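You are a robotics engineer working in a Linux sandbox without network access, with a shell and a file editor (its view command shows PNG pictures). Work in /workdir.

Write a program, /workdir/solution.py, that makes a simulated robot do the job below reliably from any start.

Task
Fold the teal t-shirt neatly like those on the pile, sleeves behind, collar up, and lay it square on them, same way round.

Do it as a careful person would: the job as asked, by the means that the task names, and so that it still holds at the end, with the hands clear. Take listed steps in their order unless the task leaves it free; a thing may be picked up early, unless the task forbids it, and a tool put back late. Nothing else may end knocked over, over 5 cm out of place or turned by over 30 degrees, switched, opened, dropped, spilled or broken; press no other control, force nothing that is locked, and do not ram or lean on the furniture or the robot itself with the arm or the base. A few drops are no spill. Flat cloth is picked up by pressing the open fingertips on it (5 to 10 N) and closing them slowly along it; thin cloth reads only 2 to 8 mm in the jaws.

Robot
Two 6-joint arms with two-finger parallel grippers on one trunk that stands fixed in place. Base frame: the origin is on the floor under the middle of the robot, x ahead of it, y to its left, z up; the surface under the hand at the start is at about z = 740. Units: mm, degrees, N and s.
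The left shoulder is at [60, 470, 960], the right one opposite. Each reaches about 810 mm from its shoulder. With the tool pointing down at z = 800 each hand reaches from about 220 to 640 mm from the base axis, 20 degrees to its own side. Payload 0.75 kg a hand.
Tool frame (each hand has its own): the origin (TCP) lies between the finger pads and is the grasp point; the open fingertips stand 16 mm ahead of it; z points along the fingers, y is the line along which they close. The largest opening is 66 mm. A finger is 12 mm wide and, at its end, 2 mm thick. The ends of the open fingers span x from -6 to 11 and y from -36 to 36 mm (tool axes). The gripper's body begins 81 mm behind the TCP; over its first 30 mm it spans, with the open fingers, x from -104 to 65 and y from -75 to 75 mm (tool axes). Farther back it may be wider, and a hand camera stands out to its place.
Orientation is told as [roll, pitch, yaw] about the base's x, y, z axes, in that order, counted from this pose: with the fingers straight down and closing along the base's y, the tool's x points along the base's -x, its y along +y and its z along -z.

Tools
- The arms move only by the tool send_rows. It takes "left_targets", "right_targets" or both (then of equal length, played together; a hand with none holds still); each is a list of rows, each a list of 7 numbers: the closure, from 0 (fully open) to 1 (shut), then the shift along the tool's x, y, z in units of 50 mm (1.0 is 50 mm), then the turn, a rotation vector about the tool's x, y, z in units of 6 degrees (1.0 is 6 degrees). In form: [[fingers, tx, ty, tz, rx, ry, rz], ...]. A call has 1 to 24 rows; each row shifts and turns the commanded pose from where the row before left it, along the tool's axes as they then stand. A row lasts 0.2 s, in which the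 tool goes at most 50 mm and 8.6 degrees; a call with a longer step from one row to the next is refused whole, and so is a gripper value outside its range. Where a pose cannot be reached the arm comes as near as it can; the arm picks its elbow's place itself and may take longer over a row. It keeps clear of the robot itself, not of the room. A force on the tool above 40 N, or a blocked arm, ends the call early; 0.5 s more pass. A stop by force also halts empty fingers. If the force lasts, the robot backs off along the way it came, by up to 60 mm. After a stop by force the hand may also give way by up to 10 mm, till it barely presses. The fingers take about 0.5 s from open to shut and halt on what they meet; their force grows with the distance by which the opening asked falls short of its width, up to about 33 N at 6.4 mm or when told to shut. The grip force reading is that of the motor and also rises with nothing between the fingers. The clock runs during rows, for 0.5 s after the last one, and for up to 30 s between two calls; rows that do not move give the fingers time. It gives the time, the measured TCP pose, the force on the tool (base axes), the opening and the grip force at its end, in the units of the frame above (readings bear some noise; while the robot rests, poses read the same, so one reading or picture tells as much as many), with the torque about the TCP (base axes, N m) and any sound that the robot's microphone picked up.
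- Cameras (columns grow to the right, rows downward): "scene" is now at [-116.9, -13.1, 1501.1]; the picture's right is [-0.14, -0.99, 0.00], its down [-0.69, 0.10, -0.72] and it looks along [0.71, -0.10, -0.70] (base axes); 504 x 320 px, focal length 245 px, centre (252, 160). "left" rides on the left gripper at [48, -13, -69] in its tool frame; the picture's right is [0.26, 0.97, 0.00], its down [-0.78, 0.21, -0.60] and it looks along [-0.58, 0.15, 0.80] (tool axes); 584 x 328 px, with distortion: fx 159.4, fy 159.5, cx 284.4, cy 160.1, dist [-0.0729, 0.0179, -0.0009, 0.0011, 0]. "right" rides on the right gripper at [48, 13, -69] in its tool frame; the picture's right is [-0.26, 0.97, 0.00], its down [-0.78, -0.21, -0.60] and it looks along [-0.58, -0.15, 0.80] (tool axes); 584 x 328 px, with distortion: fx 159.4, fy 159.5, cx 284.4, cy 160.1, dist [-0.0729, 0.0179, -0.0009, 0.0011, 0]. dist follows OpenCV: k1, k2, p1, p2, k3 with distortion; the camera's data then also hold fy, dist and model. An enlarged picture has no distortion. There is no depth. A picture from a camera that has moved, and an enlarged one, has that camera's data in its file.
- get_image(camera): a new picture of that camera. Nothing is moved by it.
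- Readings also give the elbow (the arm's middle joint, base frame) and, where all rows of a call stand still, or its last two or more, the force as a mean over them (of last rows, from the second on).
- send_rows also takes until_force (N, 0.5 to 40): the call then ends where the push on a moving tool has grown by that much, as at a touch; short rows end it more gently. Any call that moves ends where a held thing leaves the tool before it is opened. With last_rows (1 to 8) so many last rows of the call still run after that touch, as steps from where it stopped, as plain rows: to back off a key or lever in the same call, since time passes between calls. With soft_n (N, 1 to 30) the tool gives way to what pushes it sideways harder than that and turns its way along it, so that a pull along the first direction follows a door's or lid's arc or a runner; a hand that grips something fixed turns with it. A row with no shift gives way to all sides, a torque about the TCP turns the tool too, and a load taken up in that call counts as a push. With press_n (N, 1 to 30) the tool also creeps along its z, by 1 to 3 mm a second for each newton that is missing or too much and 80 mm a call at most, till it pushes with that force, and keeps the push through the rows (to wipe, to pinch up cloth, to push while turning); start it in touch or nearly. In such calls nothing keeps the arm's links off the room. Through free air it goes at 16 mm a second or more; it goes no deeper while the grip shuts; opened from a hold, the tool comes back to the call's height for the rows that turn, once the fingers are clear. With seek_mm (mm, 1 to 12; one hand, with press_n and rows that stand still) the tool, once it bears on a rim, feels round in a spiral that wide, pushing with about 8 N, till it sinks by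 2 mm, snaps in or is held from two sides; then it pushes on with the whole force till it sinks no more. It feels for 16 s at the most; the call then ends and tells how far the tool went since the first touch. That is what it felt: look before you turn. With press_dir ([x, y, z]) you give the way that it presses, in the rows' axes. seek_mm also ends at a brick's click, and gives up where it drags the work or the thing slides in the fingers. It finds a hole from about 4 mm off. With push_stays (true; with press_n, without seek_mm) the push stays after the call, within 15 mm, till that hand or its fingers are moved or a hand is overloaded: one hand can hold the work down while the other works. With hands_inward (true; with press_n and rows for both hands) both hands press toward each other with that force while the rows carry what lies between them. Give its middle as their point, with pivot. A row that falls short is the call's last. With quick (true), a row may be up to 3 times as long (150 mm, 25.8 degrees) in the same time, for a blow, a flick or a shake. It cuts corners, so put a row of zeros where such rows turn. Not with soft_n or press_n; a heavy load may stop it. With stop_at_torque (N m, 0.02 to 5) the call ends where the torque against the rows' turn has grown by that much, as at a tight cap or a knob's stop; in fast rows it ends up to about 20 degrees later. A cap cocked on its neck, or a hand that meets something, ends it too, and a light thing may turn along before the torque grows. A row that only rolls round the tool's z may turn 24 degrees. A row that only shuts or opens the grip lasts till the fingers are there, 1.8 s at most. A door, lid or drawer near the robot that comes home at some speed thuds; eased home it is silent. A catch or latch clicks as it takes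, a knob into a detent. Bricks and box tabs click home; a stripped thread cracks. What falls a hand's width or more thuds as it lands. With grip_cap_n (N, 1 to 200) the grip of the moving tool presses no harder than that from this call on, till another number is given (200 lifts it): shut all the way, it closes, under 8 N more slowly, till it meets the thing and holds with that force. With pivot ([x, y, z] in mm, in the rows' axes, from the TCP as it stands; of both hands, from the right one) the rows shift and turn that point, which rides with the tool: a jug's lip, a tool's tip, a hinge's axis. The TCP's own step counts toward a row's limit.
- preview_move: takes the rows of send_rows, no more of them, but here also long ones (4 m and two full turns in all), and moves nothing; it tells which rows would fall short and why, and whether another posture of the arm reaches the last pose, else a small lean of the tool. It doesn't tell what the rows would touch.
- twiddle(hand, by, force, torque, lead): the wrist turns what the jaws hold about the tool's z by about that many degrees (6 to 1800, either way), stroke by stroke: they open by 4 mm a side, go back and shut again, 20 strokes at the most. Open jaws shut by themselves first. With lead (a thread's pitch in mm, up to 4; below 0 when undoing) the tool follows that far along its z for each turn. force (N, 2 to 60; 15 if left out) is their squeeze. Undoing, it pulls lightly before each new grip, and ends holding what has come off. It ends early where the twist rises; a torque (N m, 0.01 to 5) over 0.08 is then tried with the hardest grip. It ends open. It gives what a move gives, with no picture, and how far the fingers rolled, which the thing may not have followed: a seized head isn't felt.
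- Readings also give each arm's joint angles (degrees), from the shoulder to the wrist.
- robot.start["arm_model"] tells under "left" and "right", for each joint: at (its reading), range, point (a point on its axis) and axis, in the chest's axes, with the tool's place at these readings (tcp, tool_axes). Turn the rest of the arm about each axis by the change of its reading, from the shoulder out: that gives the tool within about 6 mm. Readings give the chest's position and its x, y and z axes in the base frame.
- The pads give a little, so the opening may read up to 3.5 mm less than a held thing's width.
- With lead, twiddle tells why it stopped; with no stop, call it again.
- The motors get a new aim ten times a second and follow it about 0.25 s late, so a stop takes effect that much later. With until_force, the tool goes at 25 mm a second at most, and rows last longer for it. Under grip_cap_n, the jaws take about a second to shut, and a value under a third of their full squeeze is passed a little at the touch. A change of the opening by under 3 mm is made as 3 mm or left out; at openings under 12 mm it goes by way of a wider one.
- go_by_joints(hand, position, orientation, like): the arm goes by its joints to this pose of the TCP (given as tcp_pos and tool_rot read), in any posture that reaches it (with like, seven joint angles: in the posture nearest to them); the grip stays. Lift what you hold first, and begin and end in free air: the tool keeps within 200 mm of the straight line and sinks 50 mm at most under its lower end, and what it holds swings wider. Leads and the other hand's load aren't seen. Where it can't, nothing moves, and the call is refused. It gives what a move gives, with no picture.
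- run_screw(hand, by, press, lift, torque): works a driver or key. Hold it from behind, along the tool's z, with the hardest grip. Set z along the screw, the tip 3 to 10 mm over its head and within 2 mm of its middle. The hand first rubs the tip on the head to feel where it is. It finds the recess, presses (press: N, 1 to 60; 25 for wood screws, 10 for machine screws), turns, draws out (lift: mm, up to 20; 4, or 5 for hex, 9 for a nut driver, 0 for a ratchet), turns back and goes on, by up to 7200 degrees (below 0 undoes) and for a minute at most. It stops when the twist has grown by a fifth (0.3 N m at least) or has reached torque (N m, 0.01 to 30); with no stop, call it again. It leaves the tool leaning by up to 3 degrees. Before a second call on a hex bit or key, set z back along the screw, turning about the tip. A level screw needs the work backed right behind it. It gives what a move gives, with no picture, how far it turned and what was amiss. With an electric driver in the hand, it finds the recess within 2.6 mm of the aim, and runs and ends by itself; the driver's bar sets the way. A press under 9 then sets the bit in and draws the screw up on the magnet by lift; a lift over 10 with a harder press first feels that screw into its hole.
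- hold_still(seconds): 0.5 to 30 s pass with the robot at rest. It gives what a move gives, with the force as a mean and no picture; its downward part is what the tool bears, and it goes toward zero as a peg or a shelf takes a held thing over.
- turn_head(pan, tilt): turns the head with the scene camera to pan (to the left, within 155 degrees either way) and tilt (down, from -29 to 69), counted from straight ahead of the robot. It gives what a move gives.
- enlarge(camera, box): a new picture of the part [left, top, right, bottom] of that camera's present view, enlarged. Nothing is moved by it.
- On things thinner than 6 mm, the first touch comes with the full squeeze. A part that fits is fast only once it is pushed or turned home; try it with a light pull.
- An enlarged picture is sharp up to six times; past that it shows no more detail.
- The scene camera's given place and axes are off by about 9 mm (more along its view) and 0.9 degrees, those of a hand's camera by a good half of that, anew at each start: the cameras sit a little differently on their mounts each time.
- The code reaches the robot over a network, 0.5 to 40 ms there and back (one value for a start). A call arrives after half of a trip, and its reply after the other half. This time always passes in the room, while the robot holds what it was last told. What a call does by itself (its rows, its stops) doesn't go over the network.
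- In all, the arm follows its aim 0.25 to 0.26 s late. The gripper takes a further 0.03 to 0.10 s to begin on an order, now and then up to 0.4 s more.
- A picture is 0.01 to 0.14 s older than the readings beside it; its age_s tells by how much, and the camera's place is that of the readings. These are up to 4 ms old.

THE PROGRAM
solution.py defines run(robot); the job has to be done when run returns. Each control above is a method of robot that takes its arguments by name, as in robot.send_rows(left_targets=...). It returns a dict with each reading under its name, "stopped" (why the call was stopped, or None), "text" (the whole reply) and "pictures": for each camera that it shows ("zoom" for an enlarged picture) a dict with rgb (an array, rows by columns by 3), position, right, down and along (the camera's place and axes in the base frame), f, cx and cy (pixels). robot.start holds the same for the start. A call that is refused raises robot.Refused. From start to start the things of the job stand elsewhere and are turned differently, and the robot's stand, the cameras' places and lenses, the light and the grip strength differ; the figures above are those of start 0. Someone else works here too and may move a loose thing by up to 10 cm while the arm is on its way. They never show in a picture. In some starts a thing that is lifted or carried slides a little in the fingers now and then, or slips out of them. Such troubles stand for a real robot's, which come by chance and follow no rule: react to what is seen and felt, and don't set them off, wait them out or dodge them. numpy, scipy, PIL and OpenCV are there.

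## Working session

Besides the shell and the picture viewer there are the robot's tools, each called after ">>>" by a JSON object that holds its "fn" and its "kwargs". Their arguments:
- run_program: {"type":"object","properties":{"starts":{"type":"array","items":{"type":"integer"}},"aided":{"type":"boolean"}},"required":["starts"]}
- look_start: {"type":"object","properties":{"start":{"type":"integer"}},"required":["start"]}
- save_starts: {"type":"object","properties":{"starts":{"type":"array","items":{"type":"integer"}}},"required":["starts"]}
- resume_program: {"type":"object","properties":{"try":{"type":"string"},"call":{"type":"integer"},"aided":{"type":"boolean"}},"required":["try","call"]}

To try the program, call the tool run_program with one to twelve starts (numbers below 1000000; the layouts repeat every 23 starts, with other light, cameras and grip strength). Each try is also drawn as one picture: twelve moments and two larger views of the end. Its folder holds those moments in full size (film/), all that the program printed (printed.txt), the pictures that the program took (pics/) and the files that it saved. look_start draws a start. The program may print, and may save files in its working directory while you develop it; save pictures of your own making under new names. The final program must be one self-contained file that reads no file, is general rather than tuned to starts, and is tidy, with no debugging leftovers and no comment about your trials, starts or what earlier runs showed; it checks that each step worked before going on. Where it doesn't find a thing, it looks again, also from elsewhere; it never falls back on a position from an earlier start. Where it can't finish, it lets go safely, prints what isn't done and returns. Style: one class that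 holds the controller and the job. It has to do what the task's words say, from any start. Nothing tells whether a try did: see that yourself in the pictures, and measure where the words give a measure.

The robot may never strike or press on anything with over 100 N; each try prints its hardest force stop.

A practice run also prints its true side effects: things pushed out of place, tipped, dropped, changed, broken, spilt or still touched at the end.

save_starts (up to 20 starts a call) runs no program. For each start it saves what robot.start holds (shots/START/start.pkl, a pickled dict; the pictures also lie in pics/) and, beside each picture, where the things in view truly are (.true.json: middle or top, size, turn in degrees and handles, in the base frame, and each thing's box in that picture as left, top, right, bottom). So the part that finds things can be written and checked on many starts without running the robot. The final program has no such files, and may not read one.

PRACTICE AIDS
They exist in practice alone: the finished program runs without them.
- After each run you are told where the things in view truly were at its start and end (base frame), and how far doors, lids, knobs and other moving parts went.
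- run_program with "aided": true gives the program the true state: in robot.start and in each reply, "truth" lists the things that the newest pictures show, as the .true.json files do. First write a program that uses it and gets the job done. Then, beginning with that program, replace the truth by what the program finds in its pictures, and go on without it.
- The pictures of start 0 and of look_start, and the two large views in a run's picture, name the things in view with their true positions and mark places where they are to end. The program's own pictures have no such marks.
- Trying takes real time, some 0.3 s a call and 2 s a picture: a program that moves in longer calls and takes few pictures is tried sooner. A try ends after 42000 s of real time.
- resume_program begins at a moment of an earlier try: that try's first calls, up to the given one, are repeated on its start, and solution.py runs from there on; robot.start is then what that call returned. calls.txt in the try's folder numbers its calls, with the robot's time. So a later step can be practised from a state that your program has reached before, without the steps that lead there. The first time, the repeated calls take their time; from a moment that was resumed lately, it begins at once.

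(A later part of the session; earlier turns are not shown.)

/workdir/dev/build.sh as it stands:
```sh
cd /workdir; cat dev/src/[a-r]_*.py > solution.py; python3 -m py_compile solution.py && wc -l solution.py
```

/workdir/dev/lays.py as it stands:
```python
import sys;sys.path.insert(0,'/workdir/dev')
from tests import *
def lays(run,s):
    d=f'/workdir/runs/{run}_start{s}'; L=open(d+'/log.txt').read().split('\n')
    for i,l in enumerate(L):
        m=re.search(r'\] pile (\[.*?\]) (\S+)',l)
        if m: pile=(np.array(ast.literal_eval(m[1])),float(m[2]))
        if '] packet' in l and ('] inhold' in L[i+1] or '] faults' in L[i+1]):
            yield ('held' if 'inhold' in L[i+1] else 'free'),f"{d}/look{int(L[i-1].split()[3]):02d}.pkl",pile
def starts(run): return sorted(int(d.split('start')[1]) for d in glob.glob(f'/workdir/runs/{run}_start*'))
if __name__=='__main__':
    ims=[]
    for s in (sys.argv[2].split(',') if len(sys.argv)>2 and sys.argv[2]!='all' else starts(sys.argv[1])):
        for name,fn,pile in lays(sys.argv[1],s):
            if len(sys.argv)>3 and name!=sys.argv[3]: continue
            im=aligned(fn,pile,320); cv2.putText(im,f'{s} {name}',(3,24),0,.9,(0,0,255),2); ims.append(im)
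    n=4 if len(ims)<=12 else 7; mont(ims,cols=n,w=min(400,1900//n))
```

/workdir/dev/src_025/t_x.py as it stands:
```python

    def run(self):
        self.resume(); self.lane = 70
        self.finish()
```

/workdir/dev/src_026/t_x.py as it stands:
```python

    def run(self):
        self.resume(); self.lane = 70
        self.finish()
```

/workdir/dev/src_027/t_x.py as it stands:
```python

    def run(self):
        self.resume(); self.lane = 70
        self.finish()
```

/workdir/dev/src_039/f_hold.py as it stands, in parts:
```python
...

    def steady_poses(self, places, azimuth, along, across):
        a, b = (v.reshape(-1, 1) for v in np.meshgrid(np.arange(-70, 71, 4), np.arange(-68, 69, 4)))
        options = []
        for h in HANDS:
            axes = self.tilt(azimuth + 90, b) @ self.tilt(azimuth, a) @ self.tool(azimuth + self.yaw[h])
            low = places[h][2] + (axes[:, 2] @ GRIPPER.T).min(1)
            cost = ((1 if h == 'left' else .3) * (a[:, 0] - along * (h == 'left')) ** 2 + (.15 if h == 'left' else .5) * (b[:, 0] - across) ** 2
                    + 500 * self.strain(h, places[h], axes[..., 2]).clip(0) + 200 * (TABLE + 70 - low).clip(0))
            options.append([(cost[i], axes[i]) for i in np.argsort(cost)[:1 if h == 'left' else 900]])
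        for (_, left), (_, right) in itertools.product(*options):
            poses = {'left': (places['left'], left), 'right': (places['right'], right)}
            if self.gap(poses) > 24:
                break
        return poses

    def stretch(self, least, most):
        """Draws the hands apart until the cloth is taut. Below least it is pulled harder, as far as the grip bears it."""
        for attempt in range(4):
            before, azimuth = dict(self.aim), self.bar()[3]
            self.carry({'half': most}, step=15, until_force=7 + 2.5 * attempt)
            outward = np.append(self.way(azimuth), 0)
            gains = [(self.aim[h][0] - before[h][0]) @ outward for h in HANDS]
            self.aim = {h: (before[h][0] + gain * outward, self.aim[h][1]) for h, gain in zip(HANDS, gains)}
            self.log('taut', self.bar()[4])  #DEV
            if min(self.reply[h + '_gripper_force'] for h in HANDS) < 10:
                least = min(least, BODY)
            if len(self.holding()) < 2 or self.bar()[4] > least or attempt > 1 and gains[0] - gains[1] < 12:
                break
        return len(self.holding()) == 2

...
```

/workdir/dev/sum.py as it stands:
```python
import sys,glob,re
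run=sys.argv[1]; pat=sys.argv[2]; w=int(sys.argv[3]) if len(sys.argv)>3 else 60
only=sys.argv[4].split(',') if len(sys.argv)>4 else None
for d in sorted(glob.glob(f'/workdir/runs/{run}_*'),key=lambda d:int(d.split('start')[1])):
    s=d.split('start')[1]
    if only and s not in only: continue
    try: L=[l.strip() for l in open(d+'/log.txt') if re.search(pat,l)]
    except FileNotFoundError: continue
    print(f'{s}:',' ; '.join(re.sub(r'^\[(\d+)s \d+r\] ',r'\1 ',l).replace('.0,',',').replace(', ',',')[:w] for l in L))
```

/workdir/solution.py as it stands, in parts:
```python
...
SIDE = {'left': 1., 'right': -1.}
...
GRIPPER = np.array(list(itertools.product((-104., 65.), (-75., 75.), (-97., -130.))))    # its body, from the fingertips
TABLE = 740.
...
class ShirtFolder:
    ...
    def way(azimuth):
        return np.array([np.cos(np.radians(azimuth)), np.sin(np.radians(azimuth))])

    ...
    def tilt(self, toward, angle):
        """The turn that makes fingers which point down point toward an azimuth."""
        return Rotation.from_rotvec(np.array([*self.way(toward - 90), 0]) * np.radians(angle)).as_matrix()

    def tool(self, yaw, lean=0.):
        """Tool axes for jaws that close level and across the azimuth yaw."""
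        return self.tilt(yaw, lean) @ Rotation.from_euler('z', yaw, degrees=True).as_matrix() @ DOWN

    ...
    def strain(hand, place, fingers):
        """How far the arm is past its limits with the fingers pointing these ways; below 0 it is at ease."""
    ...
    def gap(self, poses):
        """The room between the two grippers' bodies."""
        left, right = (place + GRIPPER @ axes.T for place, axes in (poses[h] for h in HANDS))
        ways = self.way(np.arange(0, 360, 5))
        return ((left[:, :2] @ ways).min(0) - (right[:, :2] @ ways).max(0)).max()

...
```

View /workdir/pics/a.png

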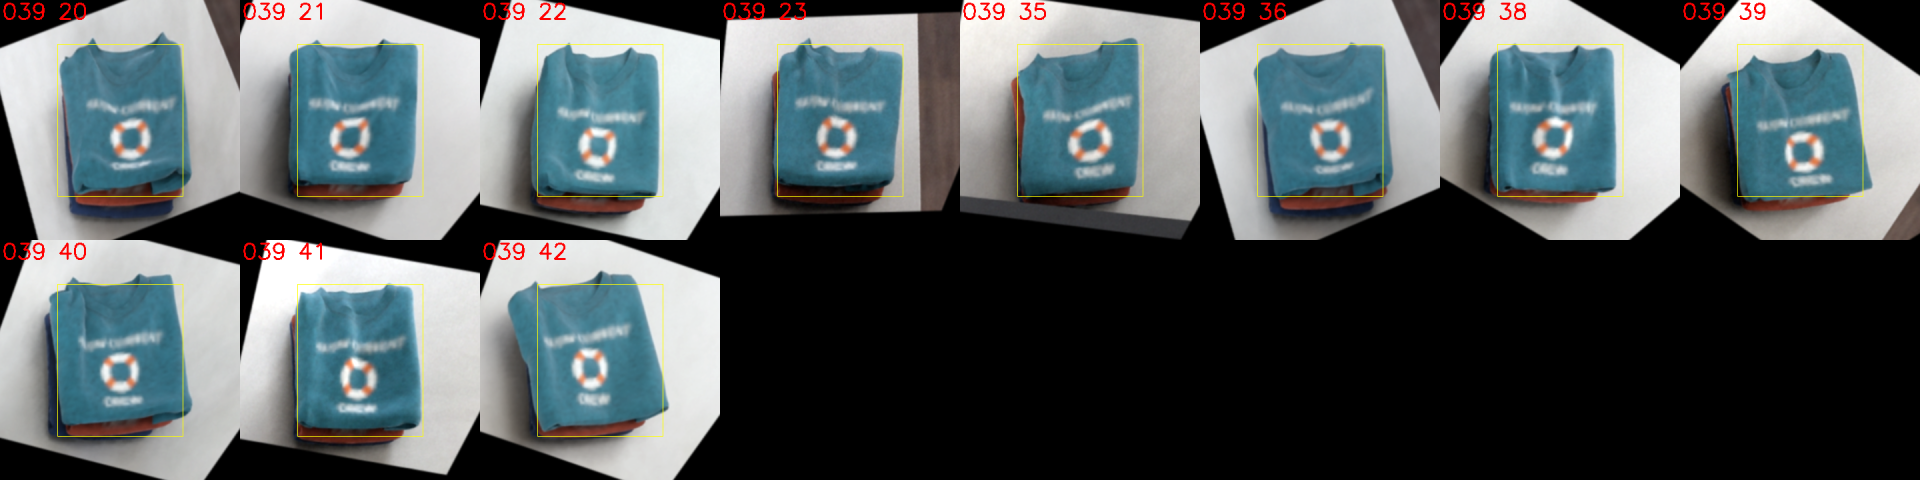

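```bash
cd /workdir && cut -c1-260 runs/039_start35/log.txt | grep -v pushing | head -120; python3 dev/lays.py 039 35
```

```text
[6s 5r] table 222.0 856.0 -606.0 516.0 [210.0, 203.0, 195.0]
[11s 12r] mount [0.3, 0.8, -1.1, -1.1, 1.0, 10.9] res [-1.3, -1.4, -1.0, 0.9, 2.7, -0.4, -1.4, 0.0, 5.2, 1.7, -1.8, -0.6]
[16s 18r] pile [326.7, -254.0] 10.7 [219.4, 178.3] None None
[16s 19r] look 1 area 32031 print 1 None
[16s 19r] fit [479.0, 98.8, -136.1, -31.5] mean 19.5 [12, 14, 8, -3, -11, 0, -5, -4, 7, 1, 21] [61, 38, 17, 2, -1, -3, -8, -13, -4, 15, 41] [78, 100]
[16s 19r] fit [394.0, 104.1, 135.8, -162.9] mean 69.5999984741211 [107, 103, 97, 89, 74, 68, 70, 81, 83, 88, 100] [42, 23, 4, 7, 6, 2, -3, 2, 18, 42, 69] [156, 131, 113, 96, 88, 74, 69, 144, 119, 97, 74, 57, 50, 59]
[16s 21r] pile [326.6, -254.0] 10.7 [219.6, 178.3] None None
[16s 21r] shake tips {'left': array([341.3235786 , 114.51748784]), 'right': array([467.40878034, -43.75662079])} 0
[16s 21r] pinch [353.0, 112.0, -59.9, 12.0] [464.0, -32.0, -239.9, 15.0]
[23s 47r] near | l [353, 113, 747] err [0, 3, -3] F [1, 0, 2] w 46.0 g 0 | r [464, -34, 740] err [-3, -6, -11] F [-4, -4, 2] w 45.8 g 0
[24s 69r] pressed | l [354, 112, 745] err [0, 2, 2] F [-3, 3, 14] w 45.8 g 0 | r [466, -31, 739] err [1, -6, 2] F [-4, -4, 7] w 45.5 g 0
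[25s 97r] pinched | l [356, 112, 743] err [4, 1, 2] F [1, -1, 10] w 7.7 g 3 | r [467, -29, 739] err [1, -2, 2] F [-1, 0, 6] w 2.6 g 33
[26s 121r] eased | l [356, 112, 744] err [3, 1, -2] F [2, -2, 5] w 7.7 g 2 | r [467, -29, 739] err [1, -2, -2] F [1, 0, 7] w 2.9 g 33
[30s 185r] carried | l [385, 150, 1168] err [5, -4, -14] F [3, -3, 2] w 3.5 g 27 | r [388, -31, 1168] err [8, 2, -14] F [5, 4, 3] w 2.4 g 33
[37s 303r] STOP stopped in row 12 (right hand): the force on the tool changed by as much as was asked; the commanded pose now  []
[37s 303r] carried | l [381, 298, 1173] err [0, 0, 0] F [-2, 0, -3] w 3.5 g 27 | r [380, -173, 1173] err [0, 0, 0] F [0, 1, 1] w 2.4 g 33
[37s 303r] taut 235.7
[38s 326r] carried | l [204, 356, 1061] err [4, -1, -7] F [1, -2, 1] w 3.5 g 27 | r [205, -106, 1057] err [5, 2, -12] F [1, 5, 0] w 2.4 g 33
[41s 377r] carried | l [585, 348, 749] err [0, -3, -8] F [-4, 0, 0] w 3.5 g 27 | r [584, -99, 758] err [-1, 3, -4] F [-1, -1, 0] w 2.4 g 33
[49s 416r] look 2 area 98750 print 8 None
[49s 416r] fit [462.4, 152.7, -0.7, -163.2] mean 3.4000000953674316 [0, -1, 0, 0, 11, 29, 5, 4, 0, 0, -1] [1, -1, -1, -2, -2, -2, -2, -1, 2, 4, 6] [-3, -4]
[49s 416r] fit [464.5, 192.6, 82.7, -206.8] mean 11.600000381469727 [-2, -25, -31, -7, -1, 0, 6, 16, 13, 6, -2] [-18, -28, -7, 11, 10, 7, 4, 0, -4, -6, -3] [70, 44, 21, 12, 8, 3, -1, -3, -5, 4, 5, 6, 9, 14]
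[49s 418r] pile [326.6, -254.0] 10.7 [219.6, 178.3] None None
[49s 418r] shake hem {'left': array([312., 314.]), 'right': array([301.,   5.])} 2
[49s 418r] pinch [326.0, 298.0, -1.8, 0.0] [317.0, 15.0, -1.8, 0.0]
[55s 426r] near | l [326, 298, 747] err [-1, 0, 0] F [0, 0, 0] w 45.5 g 0 | r [316, 12, 739] err [-1, -8, -8] F [-1, -5, 4] w 45.5 g 0
[57s 458r] pressed | l [326, 298, 740] err [-1, 0, 2] F [-1, 1, 10] w 45.3 g 0 | r [318, 16, 738] err [1, -4, 2] F [-2, -5, 8] w 45.3 g 0
[58s 474r] pinched | l [325, 296, 740] err [-2, -2, 3] F [0, -1, 7] w 3.1 g 33 | r [317, 20, 738] err [0, 0, 3] F [0, -2, 7] w 2.2 g 33
[60s 489r] eased | l [323, 297, 740] err [-3, -1, 0] F [1, -3, 2] w 2.9 g 33 | r [317, 20, 738] err [0, 0, -1] F [1, 2, 6] w 2.2 g 33
[63s 521r] carried | l [379, 201, 1179] err [-1, -2, -2] F [-3, 1, -4] w 2.9 g 33 | r [378, -73, 1162] err [-2, 10, -18] F [-1, 2, -1] w 2.2 g 33
[64s 530r] carried | l [377, 203, 1174] err [-3, -6, 1] F [1, -3, 1] w 2.9 g 34 | r [377, -79, 1173] err [-3, 10, -16] F [0, 1, -2] w 2.2 g 33
[64s 530r] taut 149.0
[66s 555r] carried | l [695, 192, 1156] err [-5, -14, -21] F [-5, 0, -2] w 2.9 g 33 | r [692, -73, 1173] err [-8, 13, -5] F [0, 3, 0] w 2.2 g 33
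[71s 606r] carried | l [265, 198, 765] err [1, -2, -6] F [1, -2, 0] w 2.9 g 33 | r [261, -82, 757] err [-3, -2, 3] F [1, 4, -1] w 2.2 g 33
[79s 629r] look 3 area 138844 print 5295 None
[79s 629r] fit [402.4, 82.1, 88.8, -188.5] mean 7.199999809265137 [-13, -2, 0, 0, 0, 0, 0, 2, 0, 0, 0] [-25, -4, 3, 3, 3, 2, 1, 0, -1, -2, 0] [-4, -108]
[79s 630r] fit [536.9, 53.3, 0.2, -294.7] mean 2.0999999046325684 [-1, -3, -1, 1, -2, -1, -4, 0, 3, 2, 2] [2, 2, 2, 0, -1, -1, -2, -2, -1, -1, 2] [0, -1, -3, -4, -4, -4, -4, 2, -3, -3, -2, -3, -2, -2]
[79s 630r] pinch [463.5, 195.1, -89.8, 0.0] [464.3, -86.9, -269.8, 0.0]
[84s 636r] near | l [463, 197, 743] err [-1, 6, -4] F [1, 0, 1] w 46.0 g 0 | r [462, -90, 741] err [-4, -6, -6] F [-5, -4, 3] w 46.2 g 0
[85s 649r] pressed | l [464, 197, 741] err [0, 5, 2] F [-4, 3, 12] w 45.3 g 0 | r [464, -89, 740] err [-2, -5, 2] F [-4, -4, 8] w 46.0 g 0
[86s 666r] pinched | l [466, 196, 740] err [1, 5, 2] F [-2, 2, 7] w 4.4 g 10 | r [466, -87, 740] err [0, -3, 2] F [-3, -3, 8] w 3.7 g 18
[87s 684r] eased | l [466, 196, 740] err [1, 5, -2] F [2, 0, 5] w 4.4 g 10 | r [466, -87, 740] err [0, -3, -2] F [1, 0, 6] w 3.3 g 33
[90s 710r] carried | l [466, 186, 1025] err [-1, 6, -7] F [-4, 2, -1] w 4.4 g 9 | r [373, -80, 1014] err [0, -1, -18] F [0, 1, -2] w 3.3 g 33
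[92s 731r] STOP stopped in row 2 (right hand): the force on the tool changed by as much as was asked; the commanded pose now l []
[92s 731r] carried | l [470, 193, 1011] err [0, 0, 0] F [0, -1, 0] w 4.4 g 9 | r [363, -96, 1025] err [0, 0, 0] F [-1, -2, -2] w 3.3 g 33
[92s 731r] taut 153.8
[95s 773r] carried | l [496, -131, 1013] err [-4, 2, -23] F [-4, 3, 0] w 3.7 g 7 | r [206, -83, 1013] err [2, -2, -8] F [2, -1, -2] w 3.3 g 33
[99s 816r] carried | l [556, 165, 759] err [2, -2, -17] F [2, 0, 0] w 3.5 g 7 | r [262, 220, 759] err [5, 1, -1] F [0, 1, 1] w 3.1 g 33
[102s 837r] STOP  ['left hand out of reach, approached as far as the arm can: row 4 (row 4: joint 6 at its end (1 is at the shoulder); short by 5.0 mm and 2.0 degrees)']
[108s 841r] look 4 area 72976 print 4179 None
[108s 841r] fit [396.9, 127.1, -102.5, -81.1] mean 1.399999976158142 [0, 0, 0, -5, 0, 0, 0, -2, 0, 0, 0] [2, 0, 1, -1, -2, 5, 5, 0, 0, -2, -4] [0, -7]
[108s 841r] fit [336.9, 127.2, -194.2, -226.0] mean 31.700000762939453 [35, 14, 12, 4, -10, -8, 2, 16, 16, 13, 13] [30, 8, 10, -8, -24, -37, -21, 2, 13, 15, 36] [85, 65, 53, 49, 46, 40, 39, 77, 58, 50, 53, 57, 60, 60]
[108s 843r] pile [326.7, -254.0] 10.7 [219.4, 178.3] None None
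[108s 843r] push [290.0, -351.8] [264.7, -267.2] 98.3 81.5 [330.0, -174.3] -8.5
[113s 846r] near | l [301, 639, 1028] err [1, -1, -6] F [1, 2, 1] w 27.5 g 0 | r [295, -389, 751] err [-1, 1, -1] F [1, 0, 2] w 66.0 g 0
[116s 847r] pressed | l [301, 639, 1028] err [1, -1, -6] F [2, 1, 0] w 27.5 g 0 | r [295, -389, 743] err [0, -1, 2] F [-4, -3, 10] w 65.3 g 0
[121s 855r] pushed | l [300, 639, 1028] err [0, -1, -6] F [1, 0, 0] w 27.5 g 0 | r [264, -260, 742] err [-5, -5, 0] F [-2, -4, 6] w 65.8 g 0
[125s 861r] pile [327.8, -174.7] -13.1 [219.3, 178.1] None None
[125s 862r] look 5 area 73018 print 4147 None
[125s 862r] fit [398.1, 126.8, -102.5, -81.3] mean 1.2999999523162842 [0, 0, 0, -4, 0, 0, 0, -3, 0, 0, 0] [1, 0, 0, -1, -1, 1, 4, 2, 0, -1, -4] [1, -7]
[125s 862r] fit [342.4, 129.5, 164.1, -215.6] mean 31.799999237060547 [40, 18, 7, 8, -17, -14, -4, 11, 11, 9, 7] [26, 4, 6, -13, -30, -43, -22, 0, 5, 10, 35] [88, 69, 56, 51, 47, 40, 38, 83, 60, 47, 50, 55, 58, 61]
[125s 863r] pile [327.8, -175.0] -12.9 [219.5, 178.1] None None
[125s 863r] pinch [500.5, 172.8, -102.5, 21.0] [466.5, 19.5, 77.5, 21.0]
[132s 873r] near | l [497, 176, 743] err [-5, 6, -9] F [-3, 2, 1] w 61.6 g 0 | r [465, 17, 742] err [-5, -7, -10] F [-4, -4, 4] w 61.8 g 0
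[133s 887r] pressed | l [502, 171, 741] err [0, 5, 2] F [-4, 2, 8] w 61.4 g 0 | r [469, 21, 742] err [-2, -7, 2] F [-4, -4, 7] w 61.8 g 0
[139s 955r] pinched | l [505, 167, 738] err [2, -2, 1] F [-1, 2, 9] w 3.5 g 33 | r [470, 28, 741] err [0, 4, 2] F [0, 0, 12] w 5.3 g 20
[140s 971r] eased | l [504, 167, 738] err [1, -2, -3] F [0, 1, 8] w 3.3 g 33 | r [469, 28, 741] err [-1, 3, -2] F [2, 3, 9] w 5.3 g 20
[143s 1013r] carried | l [422, 175, 1105] err [2, 1, -13] F [-3, 2, -4] w 3.3 g 33 | r [422, 26, 1087] err [2, 0, -30] F [0, 0, -2] w 4.6 g 33
[144s 1023r] carried | l [419, 184, 1098] err [-3, -5, -11] F [-3, 2, -3] w 3.3 g 33 | r [419, 17, 1094] err [-3, 5, -32] F [1, 2, -2] w 4.6 g 33
[144s 1024r] hanging 78.5 None
[144s 1028r] pile [327.7, -173.9] -14.0 [218.3, 178.5] None None
[144s 1028r] test lay [-0.3, 0.0] 0
[151s 1113r] carried | l [303, 87, 1074] err [1, -3, -14] F [3, -2, 1] w 2.9 g 33 | r [467, 49, 1088] err [-7, 2, -19] F [-5, -3, -2] w 4.6 g 33
[153s 1142r] carried | l [269, -31, 922] err [-2, 5, -14] F [0, 3, -1] w 2.9 g 33 | r [440, -82, 931] err [-2, -3, -10] F [-2, -2, 0] w 4.4 g 33
[155s 1162r] carried | l [245, -128, 925] err [-1, 5, -16] F [-2, 4, 0] w 2.9 g 33 | r [415, -178, 927] err [-3, -2, -10] F [-4, -4, -1] w 4.4 g 32
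[157s 1203r] carried | l [214, -258, 918] err [0, 3, -21] F [-1, 7, 0] w 2.9 g 33 | r [384, -306, 928] err [-2, -2, -4] F [0, 0, 1] w 4.4 g 33
[160s 1255r] carried | l [252, -80, 806] err [-8, -2, -19] F [1, -4, -1] w 2.9 g 33 | r [426, -127, 792] err [-5, -6, -16] F [3, 2, 4] w 4.4 g 33
[160s 1257r] look 6 area 30555 print 4901 None
[160s 1257r] packet [352.6, -168.5] -17.4 None None
[160s 1257r] inhold [[20.7, 21.5], [33.8, -1.1]] 24.899999618530273
[160s 1257r] test lay [-5.3, -8.1] -16.0
[164s 1308r] carried | l [279, 81, 1082] err [0, -6, -14] F [0, -2, 0] w 2.9 g 33 | r [444, 44, 1076] err [-8, -1, -17] F [-4, -4, -3] w 4.4 g 33
[166s 1339r] carried | l [246, -32, 922] err [-2, 7, -14] F [0, 3, 0] w 2.9 g 33 | r [419, -85, 927] err [-1, -3, -12] F [-3, -3, 0] w 4.4 g 34
[168s 1357r] carried | l [222, -131, 925] err [-2, 4, -17] F [-1, 5, 0] w 2.9 g 33 | r [390, -177, 919] err [-6, 2, -20] F [4, 4, 0] w 4.4 g 33
[170s 1392r] carried | l [186, -262, 919] err [-6, 2, -20] F [-1, 7, -1] w 2.9 g 33 | r [360, -305, 938] err [-4, 2, -4] F [0, 0, 0] w 4.4 g 32
[172s 1428r] carried | l [245, -85, 804] err [-8, 0, -20] F [0, -4, 0] w 2.9 g 33 | r [418, -133, 797] err [-6, -4, -11] F [0, -1, 2] w 4.4 g 33
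[172s 1430r] look 7 area 32303 print 4398 None
[172s 1430r] packet [341.2, -178.4] -18.0 None None
[172s 1430r] inhold [[12.7, 8.2], [22.1, -8.2]] 20.899999618530273
[172s 1430r] test lay [-9.0, -8.1] -24.0
[176s 1474r] carried | l [267, 86, 1082] err [-2, -5, -14] F [3, -3, 0] w 2.6 g 33 | r [437, 47, 1075] err [-3, 0, -13] F [0, 0, 2] w 4.4 g 33
[178s 1495r] carried | l [236, -28, 923] err [-1, 8, -13] F [0, 3, 0] w 2.6 g 33 | r [406, -81, 924] err [-2, -2, -11] F [-3, -4, -2] w 4.4 g 33
[179s 1509r] carried | l [212, -126, 923] err [0, 7, -17] F [0, 3, 0] w 2.6 g 33 | r [380, -172, 919] err [-5, 4, -19] F [4, 4, 0] w 4.2 g 33
[181s 1532r] carried | l [176, -261, 924] err [-5, 0, -15] F [0, 0, 0] w 2.6 g 33 | r [350, -300, 938] err [-3, 3, -4] F [1, 0, 2] w 4.2 g 33
[184s 1561r] carried | l [240, -85, 802] err [-10, -1, -16] F [1, -4, 1] w 2.9 g 33 | r [413, -131, 792] err [-9, -4, -16] F [3, 2, 4] w 4.4 g 33
[184s 1563r] look 8 area 32158 print 4329 None
[184s 1563r] packet [333.7, -177.4] -17.8 None None
[184s 1563r] inhold [[7.1, 3.5], [10.0, -8.9]] 19.700000762939453
[192s 1589r] look 9 area 35306 print 4311 None
[192s 1589r] packet [331.4, -176.5] -16.6 None None
[192s 1590r] faults [233.3, 176.0] edges [[7.6, 0.4], [4.7, -4.0]] fill 86.0 out 4.0 wr 16.899999618530273 print 4311 [-28.6, -9.9] []
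[192s 1590r] push [300.9, -75.0] [265.9, -162.6] 258.4 276.4 [323.0, -258.4] 6.4
[198s 1593r] near | l [298, 637, 1029] err [-2, -3, -5] F [0, -1, -1] w 27.9 g 0 | r [308, -38, 744] err [-5, -6, -8] F [-3, -5, 1] w 66.0 g 0
[199s 1594r] pressed | l [298, 637, 1029] err [-2, -3, -5] F [-1, -1, 0] w 27.9 g 0 | r [308, -38, 741] err [-3, -1, 2] F [1, 4, 9] w 65.8 g 0
[204s 1660r] pushed | l [299, 638, 1029] err [-1, -2, -5] F [-1, -1, 0] w 27.9 g 0 | r [266, -168, 742] err [-1, -1, 0] F [0, 4, 2] w 66.0 g 0
[209s 1665r] look 10 area 36320 print 4665 None
[209s 1665r] packet [325.6, -255.6] 7.2 None None
```

View /workdir/pics/a.png

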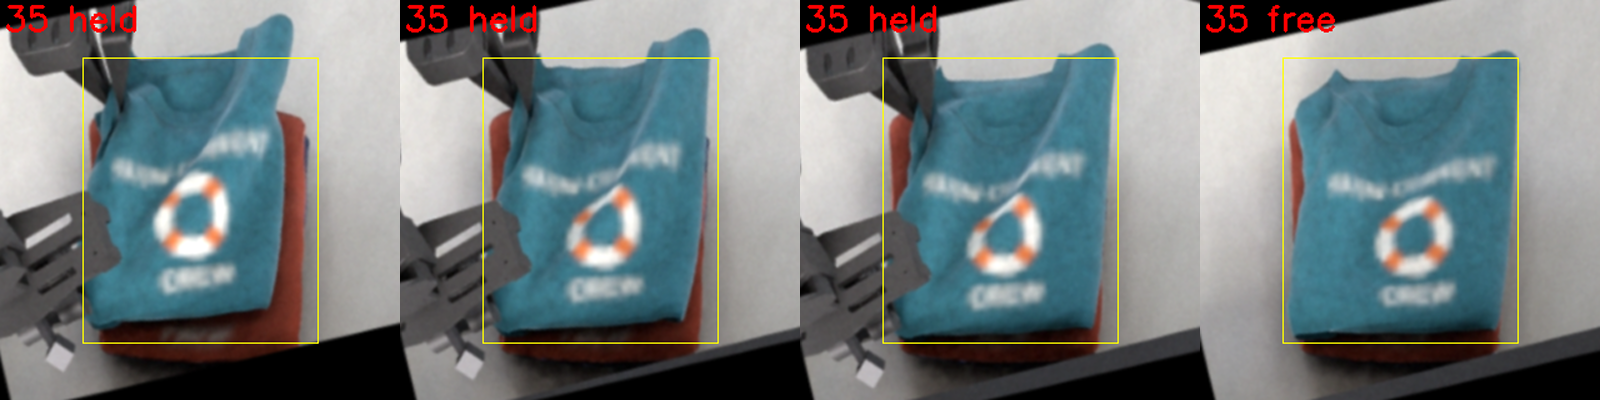

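```bash
cd /workdir && python3 dev/sh3.py 036 037 038 039 | cut -c1-200
```

```text
037  8 L 8 pile 502 -204  -43 reach l758 r612 r250 780 nearx 359 off  -5.5 right  -9.8 dz(l-r) [-13, -1, 4, -12, 7] along [-10, -7, -6, -4, -6]
036  6 L 6 pile 455 -190  -25 reach l771 r587 r250 746 nearx 325 off  -4.2 right  -7.3 dz(l-r) [-15, -4, 9, -17, -1] along [-6, -4, -3, 0, -3]
038  9 L 9 pile 383 -155    0 reach l774 r557 r250 699 nearx 293 off  -4.0 right  15.5 dz(l-r) [-4, -10, 6, -14, 3] along [-6, -6, -3, 0, -6]
038  5 L 5 pile 409 -244  -52 reach l742 r505 r250 676 nearx 265 off  -3.3 right -13.6 dz(l-r) [-12, -12, 7, -15, 17] along [-5, -5, -5, -1, -7]
038  0 L 0 pile 388 -215  -31 reach l760 r516 r250 680 nearx 253 off  -3.1 right  13.5 dz(l-r) [-23, 3, -4, -3, -2] along [-5, -6, -4, -3, -6]
037 17 L17 pile 466 -142  -15 reach l755 r627 r250 779 nearx 349 off  -1.4 right   7.4 dz(l-r) [-15, 14, -7, -14, 0] along [-1, -4, -4, 0, -3]
038 18 L18 pile 409 -136    7 reach l779 r587 r250 718 nearx 333 off  -1.3 right  16.1 dz(l-r) [-23, 13, -13, -10, -1] along [-2, -2, -3, -4, -5]
038  5 L 5 pile 431 -231  -50 reach l739 r531 r250 702 nearx 286 off  -1.3 right -10.7 dz(l-r) [-10, -14, -8, 7, 18] along [-6, -3, -1, 3, 0]
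036 31 L 8 pile 501 -215  -38 reach l779 r610 r250 775 nearx 361 off  -1.0 right  -8.8 dz(l-r) [-17, 1, 6, -14, 0] along [-8, -5, -3, -2, -7]
038 13 L13 pile 514 -237  -56 reach l761 r599 r250 770 nearx 370 off  -1.0 right -17.5 dz(l-r) [-22, -4, -5, 4, 2] along [-6, -6, -4, -3, -7]
038  0 L 0 pile 386 -208  -31 reach l753 r518 r250 683 nearx 251 off  -0.9 right   7.8 dz(l-r) [-25, 6, -5, -3, 1] along [-2, -4, -2, 1, -5]
037  6 L 6 pile 463 -194  -30 reach l767 r591 r250 752 nearx 329 off   0.3 right  -1.5 dz(l-r) [-8, 10, -14, -12, -1] along [-6, -7, -4, 1, -7]
038  3 L 3 pile 380 -155   -1 reach l770 r556 r250 699 nearx 288 off   0.6 right  11.9 dz(l-r) [-10, -6, 6, -21, 5] along [-3, -1, 0, 5, -2]
038  7 L 7 pile 367 -194  -13 reach l778 r519 r250 672 nearx 254 off   0.7 right   9.6 dz(l-r) [-11, -5, -5, -8, 4] along [-3, -4, -3, -3, -5]
039 40 L17 pile 467 -138  -18 reach l745 r630 r250 785 nearx 346 off   0.8 right   7.7 dz(l-r) [-11, -1, 6, -19, -2] along [-3, -3, -3, 1, -3]
039 42 L19 pile 462 -136    0 reach l784 r628 r250 762 nearx 372 off   1.5 right   0.5 dz(l-r) [-6, -5, 6, -18, 0] along [-4, -4, 0, -2, -4]
036 33 L10 pile 416 -238  -38 reach l772 r524 r250 690 nearx 276 off   1.6 right  -0.8 dz(l-r) [-12, -5, 3, -19, 9] along [-11, -9, -6, -4, -10]
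036 18 L18 pile 404 -134   10 reach l781 r585 r250 711 nearx 335 off   1.8 right  18.0 dz(l-r) [-9, -3, 1, -17, -2] along [0, 0, -1, -1, -3]
039 23 L 0 pile 380 -213  -25 reach l771 r514 r250 675 nearx 251 off   2.6 right  11.2 dz(l-r) [-17, -3, -2, -4, -1] along [-3, -6, -3, 0, -5]
038  7 L 7 pile 367 -194  -13 reach l778 r518 r250 672 nearx 254 off   2.6 right   8.6 dz(l-r) [-19, 1, -2, -6, 1] along [-5, -5, -5, -1, -5]
036  7 L 7 pile 368 -194  -12 reach l781 r518 r250 671 nearx 255 off   5.2 right   9.3 dz(l-r) [-10, -9, 7, -10, -7] along [-1, -3, -2, -1, -4]
039 39 L16 pile 347 -153   -4 reach l754 r534 r250 684 nearx 250 off   5.7 right  12.2 dz(l-r) [-12, -6, -4, -3, 3] along [-3, -3, 1, 5, -2]
038 14 L14 pile 354 -240  -28 reach l783 r474 r250 638 nearx 221 off   5.9 right  -3.3 dz(l-r) [-22, -4, 8, -20, 3] along [-3, -4, -5, -1, -4]
037 33 L10 pile 415 -238  -34 reach l782 r525 r250 689 nearx 277 off   7.2 right  16.9 dz(l-r) [-13, -3, 3, -11, 4] along [-6, -6, -3, -3, -6]
038  2 L 2 pile 329 -240  -31 reach l771 r453 r250 619 nearx 193 off   7.2 right  -3.8 dz(l-r) [-23, -8, 7, -7, -1] along [-4, -6, -4, 1, -5]
039 20 L20 pile 421 -214  -27 reach l778 r545 r250 706 nearx 289 off   7.3 right   9.2 dz(l-r) [-15, -4, 0, -8, -5] along [-3, -5, -5, -2, -5]
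039 38 L15 pile 385 -139   -6 reach l746 r570 r250 720 nearx 284 off   7.6 right  11.4 dz(l-r) [-12, -7, 3, -19, 5] along [-2, -4, -2, 2, -5]
036  2 L 2 pile 329 -240  -31 reach l771 r453 r250 619 nearx 193 off   7.6 right  -1.5 dz(l-r) [-16, -7, 8, -7, -1] along [-1, -3, -1, 4, -2]
039 37 L14 pile 353 -241  -28 reach l785 r474 r250 636 nearx 221 off   7.6 right   2.4 dz(l-r) [-15, -6, 7, -18, 0] along [-3, -5, -3, 1, -3]
037 10 L10 pile 419 -234  -36 reach l775 r530 r250 695 nearx 280 off   7.7 right  13.9 dz(l-r) [-8, -7, 1, -14, 7] along [-8, -7, -4, -2, -6]
036 14 L14 pile 354 -240  -28 reach l783 r474 r250 638 nearx 221 off   7.7 right   0.3 dz(l-r) [-15, -4, 8, -18, 1] along [-3, -4, -4, -2, -5]
038  9 L 9 pile 387 -153    0 reach l773 r561 r250 703 nearx 297 off   8.0 right  23.5 dz(l-r) [-6, -10, 4, -20, 7] along [-7, -6, -4, 0, -5]
036 17 L17 pile 448 -140   -7 reach l766 r616 r250 761 nearx 345 off   8.2 right   8.9 dz(l-r) [-10, -6, 5, -19, 1] along [-2, -3, -3, -1, -3]
038 13 L13 pile 518 -243  -53 reach l775 r603 r250 774 nearx 373 off   8.3 right  -6.4 dz(l-r) [-23, -6, 2, 1, 4] along [-6, -5, -3, -1, -5]
039 22 L22 pile 400 -139    3 reach l770 r580 r250 717 nearx 316 off   8.3 right  10.0 dz(l-r) [-13, -6, -7, -4, 3] along [-1, -4, -2, 0, -2]
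037 24 L 1 pile 339 -192  -12 reach l773 r499 r250 654 nearx 228 off   8.4 right  10.7 dz(l-r) [-8, -10, -5, -9, 12] along [-1, -4, -2, -3, -4]
037 15 L15 pile 383 -142   -6 reach l749 r566 r250 716 nearx 282 off   8.4 right  11.8 dz(l-r) [-10, 4, -7, -15, 0] along [-2, -6, -3, 1, -4]
038 16 L16 pile 357 -148   -6 reach l747 r543 r250 695 nearx 255 off   8.5 right   9.5 dz(l-r) [-14, -4, 6, -16, 6] along [-2, -5, -3, 1, -4]
037  4 L 4 pile 505 -224  -42 reach l777 r607 r250 774 nearx 362 off   9.1 right  -8.9 dz(l-r) [-17, -19, 13, -7, 7] along [-8, -8, -5, -2, -5]
037 15 L15 pile 383 -142   -6 reach l749 r566 r250 716 nearx 282 off   9.5 right  15.7 dz(l-r) [-8, -5, 4, -13, 0] along [-2, -3, -2, 2, -3]
038  1 L 1 pile 333 -185   -7 reach l775 r500 r250 652 nearx 229 off   9.5 right   9.6 dz(l-r) [-9, -12, -2, -1, 2] along [-1, 0, 1, -2, -5]
039 21 L21 pile 344 -170   -8 reach l760 r518 r250 672 nearx 238 off  10.2 right   8.8 dz(l-r) [-15, -4, 3, -9, 0] along [-2, 0, 0, 0, -4]
039 36 L13 pile 523 -252  -54 reach l783 r604 r250 774 nearx 379 off  10.3 right -17.6 dz(l-r) [-16, -3, -9, 1, 4] along [-6, -5, -4, -2, -6]
036 19 L19 pile 460 -136    0 reach l784 r627 r250 761 nearx 370 off  10.5 right  12.0 dz(l-r) [-13, -6, 2, -14, 1] along [-4, -2, 0, 2, -2]
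036 24 L 1 pile 343 -194  -11 reach l777 r500 r250 655 nearx 233 off  10.5 right  16.7 dz(l-r) [-5, -9, -12, 0, 5] along [1, -2, 2, 2, -3]
037 19 L19 pile 462 -137   -4 reach l776 r628 r250 767 nearx 364 off  11.2 right  12.3 dz(l-r) [-8, -4, -7, -1, -3] along [-4, -3, 0, 1, -3]
038  2 L 2 pile 329 -239  -32 reach l769 r453 r250 620 nearx 193 off  11.8 right   1.8 dz(l-r) [-19, -5, 5, -8, 1] along [0, -2, 0, 6, -2]
038 11 L11 pile 429 -176  -11 reach l783 r578 r250 726 nearx 319 off  12.8 right  14.8 dz(l-r) [-18, 2, -4, -7, 0] along [-2, -6, -5, -1, -4]
037 24 L 1 pile 338 -195  -14 reach l769 r495 r250 653 nearx 223 off  13.4 right  10.8 dz(l-r) [-13, -8, -8, 2, 6] along [-3, -3, -2, -1, -5]
037  6 L 6 pile 475 -191  -30 reach l768 r603 r250 764 nearx 341 off  13.5 right  -7.8 dz(l-r) [-26, 13, 1, -11, -2] along [-1, -2, -3, 1, -4]
038 16 L16 pile 351 -153   -8 reach l745 r535 r250 690 nearx 245 off  13.6 right  11.7 dz(l-r) [-17, -2, 7, -19, 6] along [-3, -5, -3, 3, -3]
037 11 L11 pile 434 -152   -4 reach l779 r597 r250 738 nearx 337 off  14.2 right  22.3 dz(l-r) [-11, 11, -7, -17, 0] along [-4, -5, -4, -3, -5]
038  1 L 1 pile 336 -185  -11 reach l767 r501 r250 657 nearx 225 off  14.8 right   8.2 dz(l-r) [-13, -10, -6, -2, 2] along [-2, -3, -5, 0, -5]
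038 11 L11 pile 429 -175  -11 reach l782 r578 r250 726 nearx 318 off  15.6 right   9.9 dz(l-r) [-19, 0, 8, -20, 1] along [-4, -5, -4, 1, -4]
039 41 L18 pile 405 -125    6 reach l765 r593 r250 727 nearx 328 off  16.6 right  19.4 dz(l-r) [-8, 2, 4, -18, -1] along [-1, -2, -2, 0, -2]
037  9 L 9 pile 387 -139    1 reach l763 r571 r250 712 nearx 300 off  17.1 right  20.8 dz(l-r) [-14, -4, 9, -23, 7] along [-8, -5, -5, -1, -5]
037 19 L19 pile 460 -133   -1 reach l777 r629 r250 766 nearx 368 off  18.8 right   8.6 dz(l-r) [-11, -6, 0, -4, -4] along [-5, -3, 1, 4, -1]
036 11 L11 pile 429 -177  -10 reach l787 r577 r250 724 nearx 321 off  20.9 right   9.0 dz(l-r) [-17, 15, -9, -8, -6] along [-1, -3, -1, 1, -4]
037 12 L12 pile 329 -164  -21 reach l723 r507 r250 672 nearx 205 off  24.0 right  25.5 dz(l-r) [-16, -3, -4, -9, 3] along [-1, -2, -1, -1, -4]
037 12 L12 pile 329 -164  -21 reach l723 r507 r250 672 nearx 205 off  24.4 right  10.4 dz(l-r) [-15, -2, -7, -10, 4] along [-2, -2, -1, -2, -4]
036 12 L12 pile 329 -162  -23 reach l714 r507 r250 674 nearx 201 off  25.1 right  22.1 dz(l-r) [-14, -4, -5, -9, 1] along [0, -3, 0, -2, -4]
039 35 L12 pile 328 -174  -14 reach l748 r503 r250 662 nearx 213 off  27.2 right  21.5 dz(l-r) [-14, -9, -2, -10, 14] along [-3, -2, -3, -2, -6]
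```

```bash
cd /workdir && python3 - <<'E'
import re
p='dev/src/f_hold.py'; s=open(p).read()
old=s[s.index("    def steady_poses("):s.index("    def stretch(")]
new='''    def steady_poses(self, places, azimuth, along, across):
        """Poses for both hands that keep near one lean, along and across the bar, so that the held edge isn't twisted."""
        pitch, roll = (v.reshape(-1, 1) for v in np.meshgrid(np.arange(-70, 71, 4), np.arange(-68, 69, 4)))

        def ranked(hand, cost):
            axes = self.tilt(azimuth + 90, roll) @ self.tilt(azimuth, pitch) @ self.tool(azimuth + self.yaw[hand])
            lowest = places[hand][2] + (axes[:, 2] @ GRIPPER.T).min(1)
            cost = cost[:, 0] + 500 * self.strain(hand, places[hand], axes[..., 2]).clip(0) + 200 * (TABLE + 70 - lowest).clip(0)
            return axes[np.argsort(cost)]

        left = ranked('left', (pitch - along) ** 2 + .15 * (roll - across) ** 2)[0]
        for right in ranked('right', .3 * pitch ** 2 + .5 * (roll - across) ** 2)[:900]:
            poses = {'left': (places['left'], left), 'right': (places['right'], right)}
            if self.gap(poses) > 24:
                break
        return poses

'''
open(p,'w').write(s.replace(old,new))
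E
cp solution.py /tmp/sol_old.py; sh dev/build.sh; python3 - <<'E'
import sys,numpy as np,importlib.util
def load(p,n):
    sp=importlib.util.spec_from_file_location(n,p); m=importlib.util.module_from_spec(sp); sp.loader.exec_module(m); return m
A,B=load('/tmp/sol_old.py','a'),load('/workdir/solution.py','b')
rng=np.random.default_rng(0); worst=0
for i in range(40):
    c=np.array([rng.uniform(300,500),rng.uniform(-300,100),rng.uniform(800,1080)]); az=180+rng.uniform(-55,10); yaw={'left':rng.uniform(-200,-160),'right':rng.uniform(-20,20)}
    out=[]
    for M in (A,B):
        f=M.ShirtFolder.__new__(M.ShirtFolder); f.yaw=yaw
        pl={h:c+M.SIDE[h]*88*np.append(f.way(az),0) for h in M.HANDS}
        out.append(f.steady_poses(pl,az,-22,35))
    worst=max(worst,max(np.abs(out[0][h][1]-out[1][h][1]).max() for h in A.HANDS))
print(worst)
E
python3 dev/sum.py 039 'faults' 200
```

```text
1003 solution.py
0
20: 194 faults [223.3,182.6] edges [[5,1.5],[-0.9,-5.1]] fill 92.2 out 2.9 wr 20.5 print 4191 [-30.6,-2.2] []
21: 171 faults [219.3,186.9] edges [[12.5,4.2],[-0.5,8.9]] fill 92.5 out 2.7 wr 17.399999618530273 print 4387 [-25.7,6.7] []
22: 166 faults [224.2,190.5] edges [[12.1,9.2],[6.5,10.0]] fill 90.6 out 4.0 wr 17.600000381469727 print 4305 [-30.1,-0.5] []
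23: 180 faults [220.2,181.3] edges [[12.4,-4.0],[2.8,0.1]] fill 90.7 out 4.6 wr 19.600000381469727 print 4404 [-22.4,0.7] []
35: 192 faults [233.3,176.0] edges [[7.6,0.4],[4.7,-4.0]] fill 86.0 out 4.0 wr 16.899999618530273 print 4311 [-28.6,-9.9] []
36: 198 faults [222.8,198.9] edges [[5.1,-5.6],[-1.2,7.2]] fill 88.1 out 11.5 wr 16.0 print 4315 [-23.9,-1.1] []
37: 156 faults [225.1,197.8] edges [[10.3,-0.5],[1.7,11.5]] fill 90.3 out 4.5 wr 17.200000762939453 print 4394 [-33.1,2.0] []
38: 171 faults [217,185.7] edges [[9,9.2],[-2.9,7.1]] fill 94.2 out 2.4 wr 18.5 print 4701 [-18.6,6.8] []
39: 172 faults [220,186.1] edges [[13.1,10.6],[3.1,7.9]] fill 90.0 out 5.0 wr 17.299999237060547 print 4340 [-23.3,0.9] []
40: 178 faults [217.5,187.6] edges [[8.7,3.6],[-2.1,5.2]] fill 93.4 out 2.7 wr 18.399999618530273 print 4441 [-26,5.5] []
41: 178 faults [214.1,185.6] edges [[7.7,3.3],[-7.3,-0.1]] fill 93.0 out 2.9 wr 22.200000762939453 print 4328 [-23,0.7] []
42: 173 faults [228.5,198.6] edges [[6,1.5],[4,12.5]] fill 88.9 out 8.2 wr 12.699999809265137 print 4341 [-21.2,7.3] []
```

```bash
cd /workdir && cat dev/x.sh; cat dev/x1.py | head -70; cat dev/tests.py; grep -n "" runs/039_start35/calls.txt | sed -n '128,160p' | cut -c1-140
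```

```text
# usage: x.sh RUNDIR  (experiment body in dev/src/t_x.py)
cd /workdir; python3 - "$1" <<'P'
import pickle,glob,sys
pic,mount,white,T,z=pickle.load(open(sorted(glob.glob(f'runs/{sys.argv[1]}/look*.pkl'))[0],'rb'))
src=''.join(open(f).read() for f in sorted(glob.glob('dev/src/[a-r]_*.py')))
src+=f'''
    def resume(self):
        self.aim = {{h: (PARK[h], DOWN) for h in HANDS}}; self.turn_head(); self.survey_table(); self.mount = np.array({mount.tolist()})
'''+open('dev/src/t_x.py').read()
open('solution.py','w').write(src); compile(src,'s','exec')
P

    def experiment(self):
        import pickle
        self.park()
        self.turn_head(*HEAD_POSES[0])
        room = cv2.distanceTransform(self.survey_table().astype(np.uint8), cv2.DIST_L2, 5)
        eye = np.array(self.overview['position'])
        spots = {h: [] for h in HANDS}
        for h, wish in itertools.product(HANDS, ((300, 100), (290, 330), (560, 330), (520, 100))):
            grid = np.array([(x, SIDE[h] * y) for x in range(280, 600, 20) for y in range(100, 500, 20)], float)
            backdrop = eye[:2] + (grid - eye[:2]) * 1.07
            cost = (np.linalg.norm(grid * [1, SIDE[h]] - wish, axis=1) + 20 * np.maximum(0, 50 - np.minimum(self.holds(room, backdrop), self.holds(room, grid)))
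                    + 3 * np.maximum(0, np.linalg.norm(grid - SHOULDER[h][:2], axis=1) - 600))
            spots[h].append([*grid[np.argmin(cost)], TABLE])
        data = []
        for pair in zip(*spots.values()):
            for kind in 'AB':
                tools = {h: self.tool(self.azimuth(spot - eye), 10) if kind == 'A' else self.tool(-90 * SIDE[h], 25) for h, spot in zip(HANDS, pair)}
                self.touch_down({h: (spot, tools[h]) for h, spot in zip(HANDS, pair)}, 0, 2)
                touch = {h: self.measured(h) for h in HANDS}
                self.move(self.shifted(HANDS, [0, 0, 50]), rows=2)
                for h in HANDS:
                    place, axes = self.measured(h)
                    data.append(dict(kind=kind, hand=h, touch=touch[h], place=place, axes=axes, picture=self.photograph(place[:2] - 70, place[:2] + 70, place[2])))
                self.move(self.shifted(HANDS, [0, 0, 80]))
        pickle.dump((data, self.white), open('sights.pkl', 'wb'))
        self.calibrate()

        def truth(tag):
            self.truth = self.robot.get_image(camera='scene').get('truth', []) + self.robot.get_image(camera='right').get('truth', [])
            self.log('T', tag, self.true('red'), self.true('blue'))

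        def slide(contacts, headings):
            hand, halfway = 'right', len(contacts) // 2
            off = self.wrap(headings[halfway] - self.azimuth(contacts[halfway] - SHOULDER[hand][:2]))
            tools = [self.tool(heading, 22) if abs(off) <= 90 else self.tool(heading + 180, -26) for heading in headings]
            self.touch_down({hand: ([*(contacts[0] - STAND_OFF * self.way(headings[0])), TABLE], tools[0])}, JAWS, 2)
            stops = list(zip(contacts + 5 * self.way(headings).T, tools))[::-4][::-1]
            for stage in [stops[first:first + 3] for first in range(0, len(stops), 3)] + [stops[-1:]]:
                place = self.measured(hand)[0]
                self.aim[hand][0][2] = place[2]
                lag = np.clip(self.aim[hand][0] - place, -15, 15)
                self.move(*[{hand: self.pose(hand, [*spot, place[2]] + lag, axes)} for spot, axes in stage], step=15, press_n=1)
                self.say('pushing')
            truth('slid')
            self.move({hand: self.pose(hand, self.aim[hand][0] + [*(-35 * self.way(headings[-1])), 15], tools[-1])})
            self.park([hand])

        self.find_pile(); truth('start')
        middle, azimuth = self.pile
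        if middle[0] < 400:
            steps = np.arange(0, 70, 5.)
            slide(middle + (101 - steps[:, None]) * self.way(azimuth - 90), np.full(len(steps), azimuth + 90))
            self.find_pile(); truth('side')
            middle, azimuth = self.pile
        steps = np.arange(0, np.clip(middle[0] - 330, 50, 120), 5.)
        slide(middle + (121 - steps[:, None]) * self.way(azimuth), np.full(len(steps), azimuth + 180))
        self.find_pile(); truth('collar')
        middle, azimuth = self.pile
        axes = self.tool(azimuth)
        self.touch_down({'right': ([*middle, TABLE + 42], axes)}, JAWS, 8)
        self.move(self.shifted(['right'], [*(60 * self.way(azimuth)), 0]), step=10, press_n=8); self.say('dragged')
        self.move(self.shifted(['right'], [0, 0, 40]))
        self.park(); self.find_pile(); truth('top')
import sys;sys.path.insert(0,'/workdir/dev')
from sdat import *
def aligned(fn,pile,n=300):
    pic,mount,white,T,z=pickle.load(open(fn,'rb')); f=folder(mount,white); v=f.from_above(pic,z); m=f.teal(v); F=f.frame(pile[1])
    M=np.array([[-F[1,1],-F[0,1],0],[-F[1,0],-F[0,0],0]]); c=(pile[0]-S.MAP_ORIGIN)[::-1]; M[:,2]=c-M[:,:2]@[n/2,n/2]
    v=v*np.clip(.5/np.median(v[m][:,1]),1,3); im=cv2.warpAffine(np.clip(v*230,0,255).astype(np.uint8)[:,:,::-1],M,(n,n),flags=cv2.WARP_INVERSE_MAP|cv2.INTER_LINEAR)
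    cv2.rectangle(im,(n//2-94,n//2-114),(n//2+94,n//2+114),(0,255,255),1); return im
def tests(run,s):
    d=f'/workdir/runs/{run}_start{s}'; name=None
    for l in open(d+'/log.txt'):
        m=re.search(r'\] pile (\[.*?\]) (\S+)',l)
        if m: pile=(np.array(ast.literal_eval(m[1])),float(m[2]))
        if '] test ' in l: name=l.split()[3]
        if '] look ' in l and name: yield name,f"{d}/look{int(l.split()[3]):02d}.pkl",pile; name='free' if name!='free' and '] packet' not in l and LAST==name else None
LAST=sys.argv[3] if len(sys.argv)>3 else ''
if __name__=='__main__':
    rows=[]
    for s in sys.argv[2].split(','):
        row=[]
        for name,fn,pile in tests(sys.argv[1],s):
            im=aligned(fn,pile,320); cv2.putText(im,f'{s} {name}',(3,24),0,.9,(0,0,255),2); row.append(im)
        rows.append(row)
    n=max(map(len,rows)); mont([im for r in rows for im in r+[r[0]*0]*(n-len(r))],cols=n,w=min(260,1980//n))
128:128 186.2 s send_rows
129:129 190.9 s send_rows
130:130 191.7 s go_by_joints
131:131 192.4 s go_by_joints
132:132 192.4 s get_image
133:133 192.5 s enlarge
134:134 196.5 s send_rows
135:135 197.6 s send_rows
136:136 198.7 s send_rows
137:137 200.5 s send_rows
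138:138 202.2 s send_rows
139:139 203.3 s send_rows
140:140 204.1 s send_rows
141:141 204.8 s send_rows
142:142 208.3 s send_rows
143:143 209.1 s go_by_joints
144:144 209.1 s get_image
145:145 209.2 s enlarge
```

```bash
cd /workdir && sed -n '88,108p' runs/039_start35/calls.txt
```

```text
88 125.5 s get_image
89 125.6 s enlarge
90 125.8 s get_image
91 125.9 s enlarge
92 126.2 s get_image
93 126.3 s enlarge
94 130.5 s send_rows
95 131.6 s send_rows
96 132.7 s send_rows
97 137.4 s send_rows
98 138.6 s send_rows
99 139.8 s send_rows
100 142.8 s send_rows
101 143.8 s send_rows
102 143.8 s enlarge
103 143.8 s get_image
104 144.0 s enlarge
105 149.5 s send_rows
106 150.6 s send_rows
107 153.2 s send_rows
108 154.6 s send_rows
```

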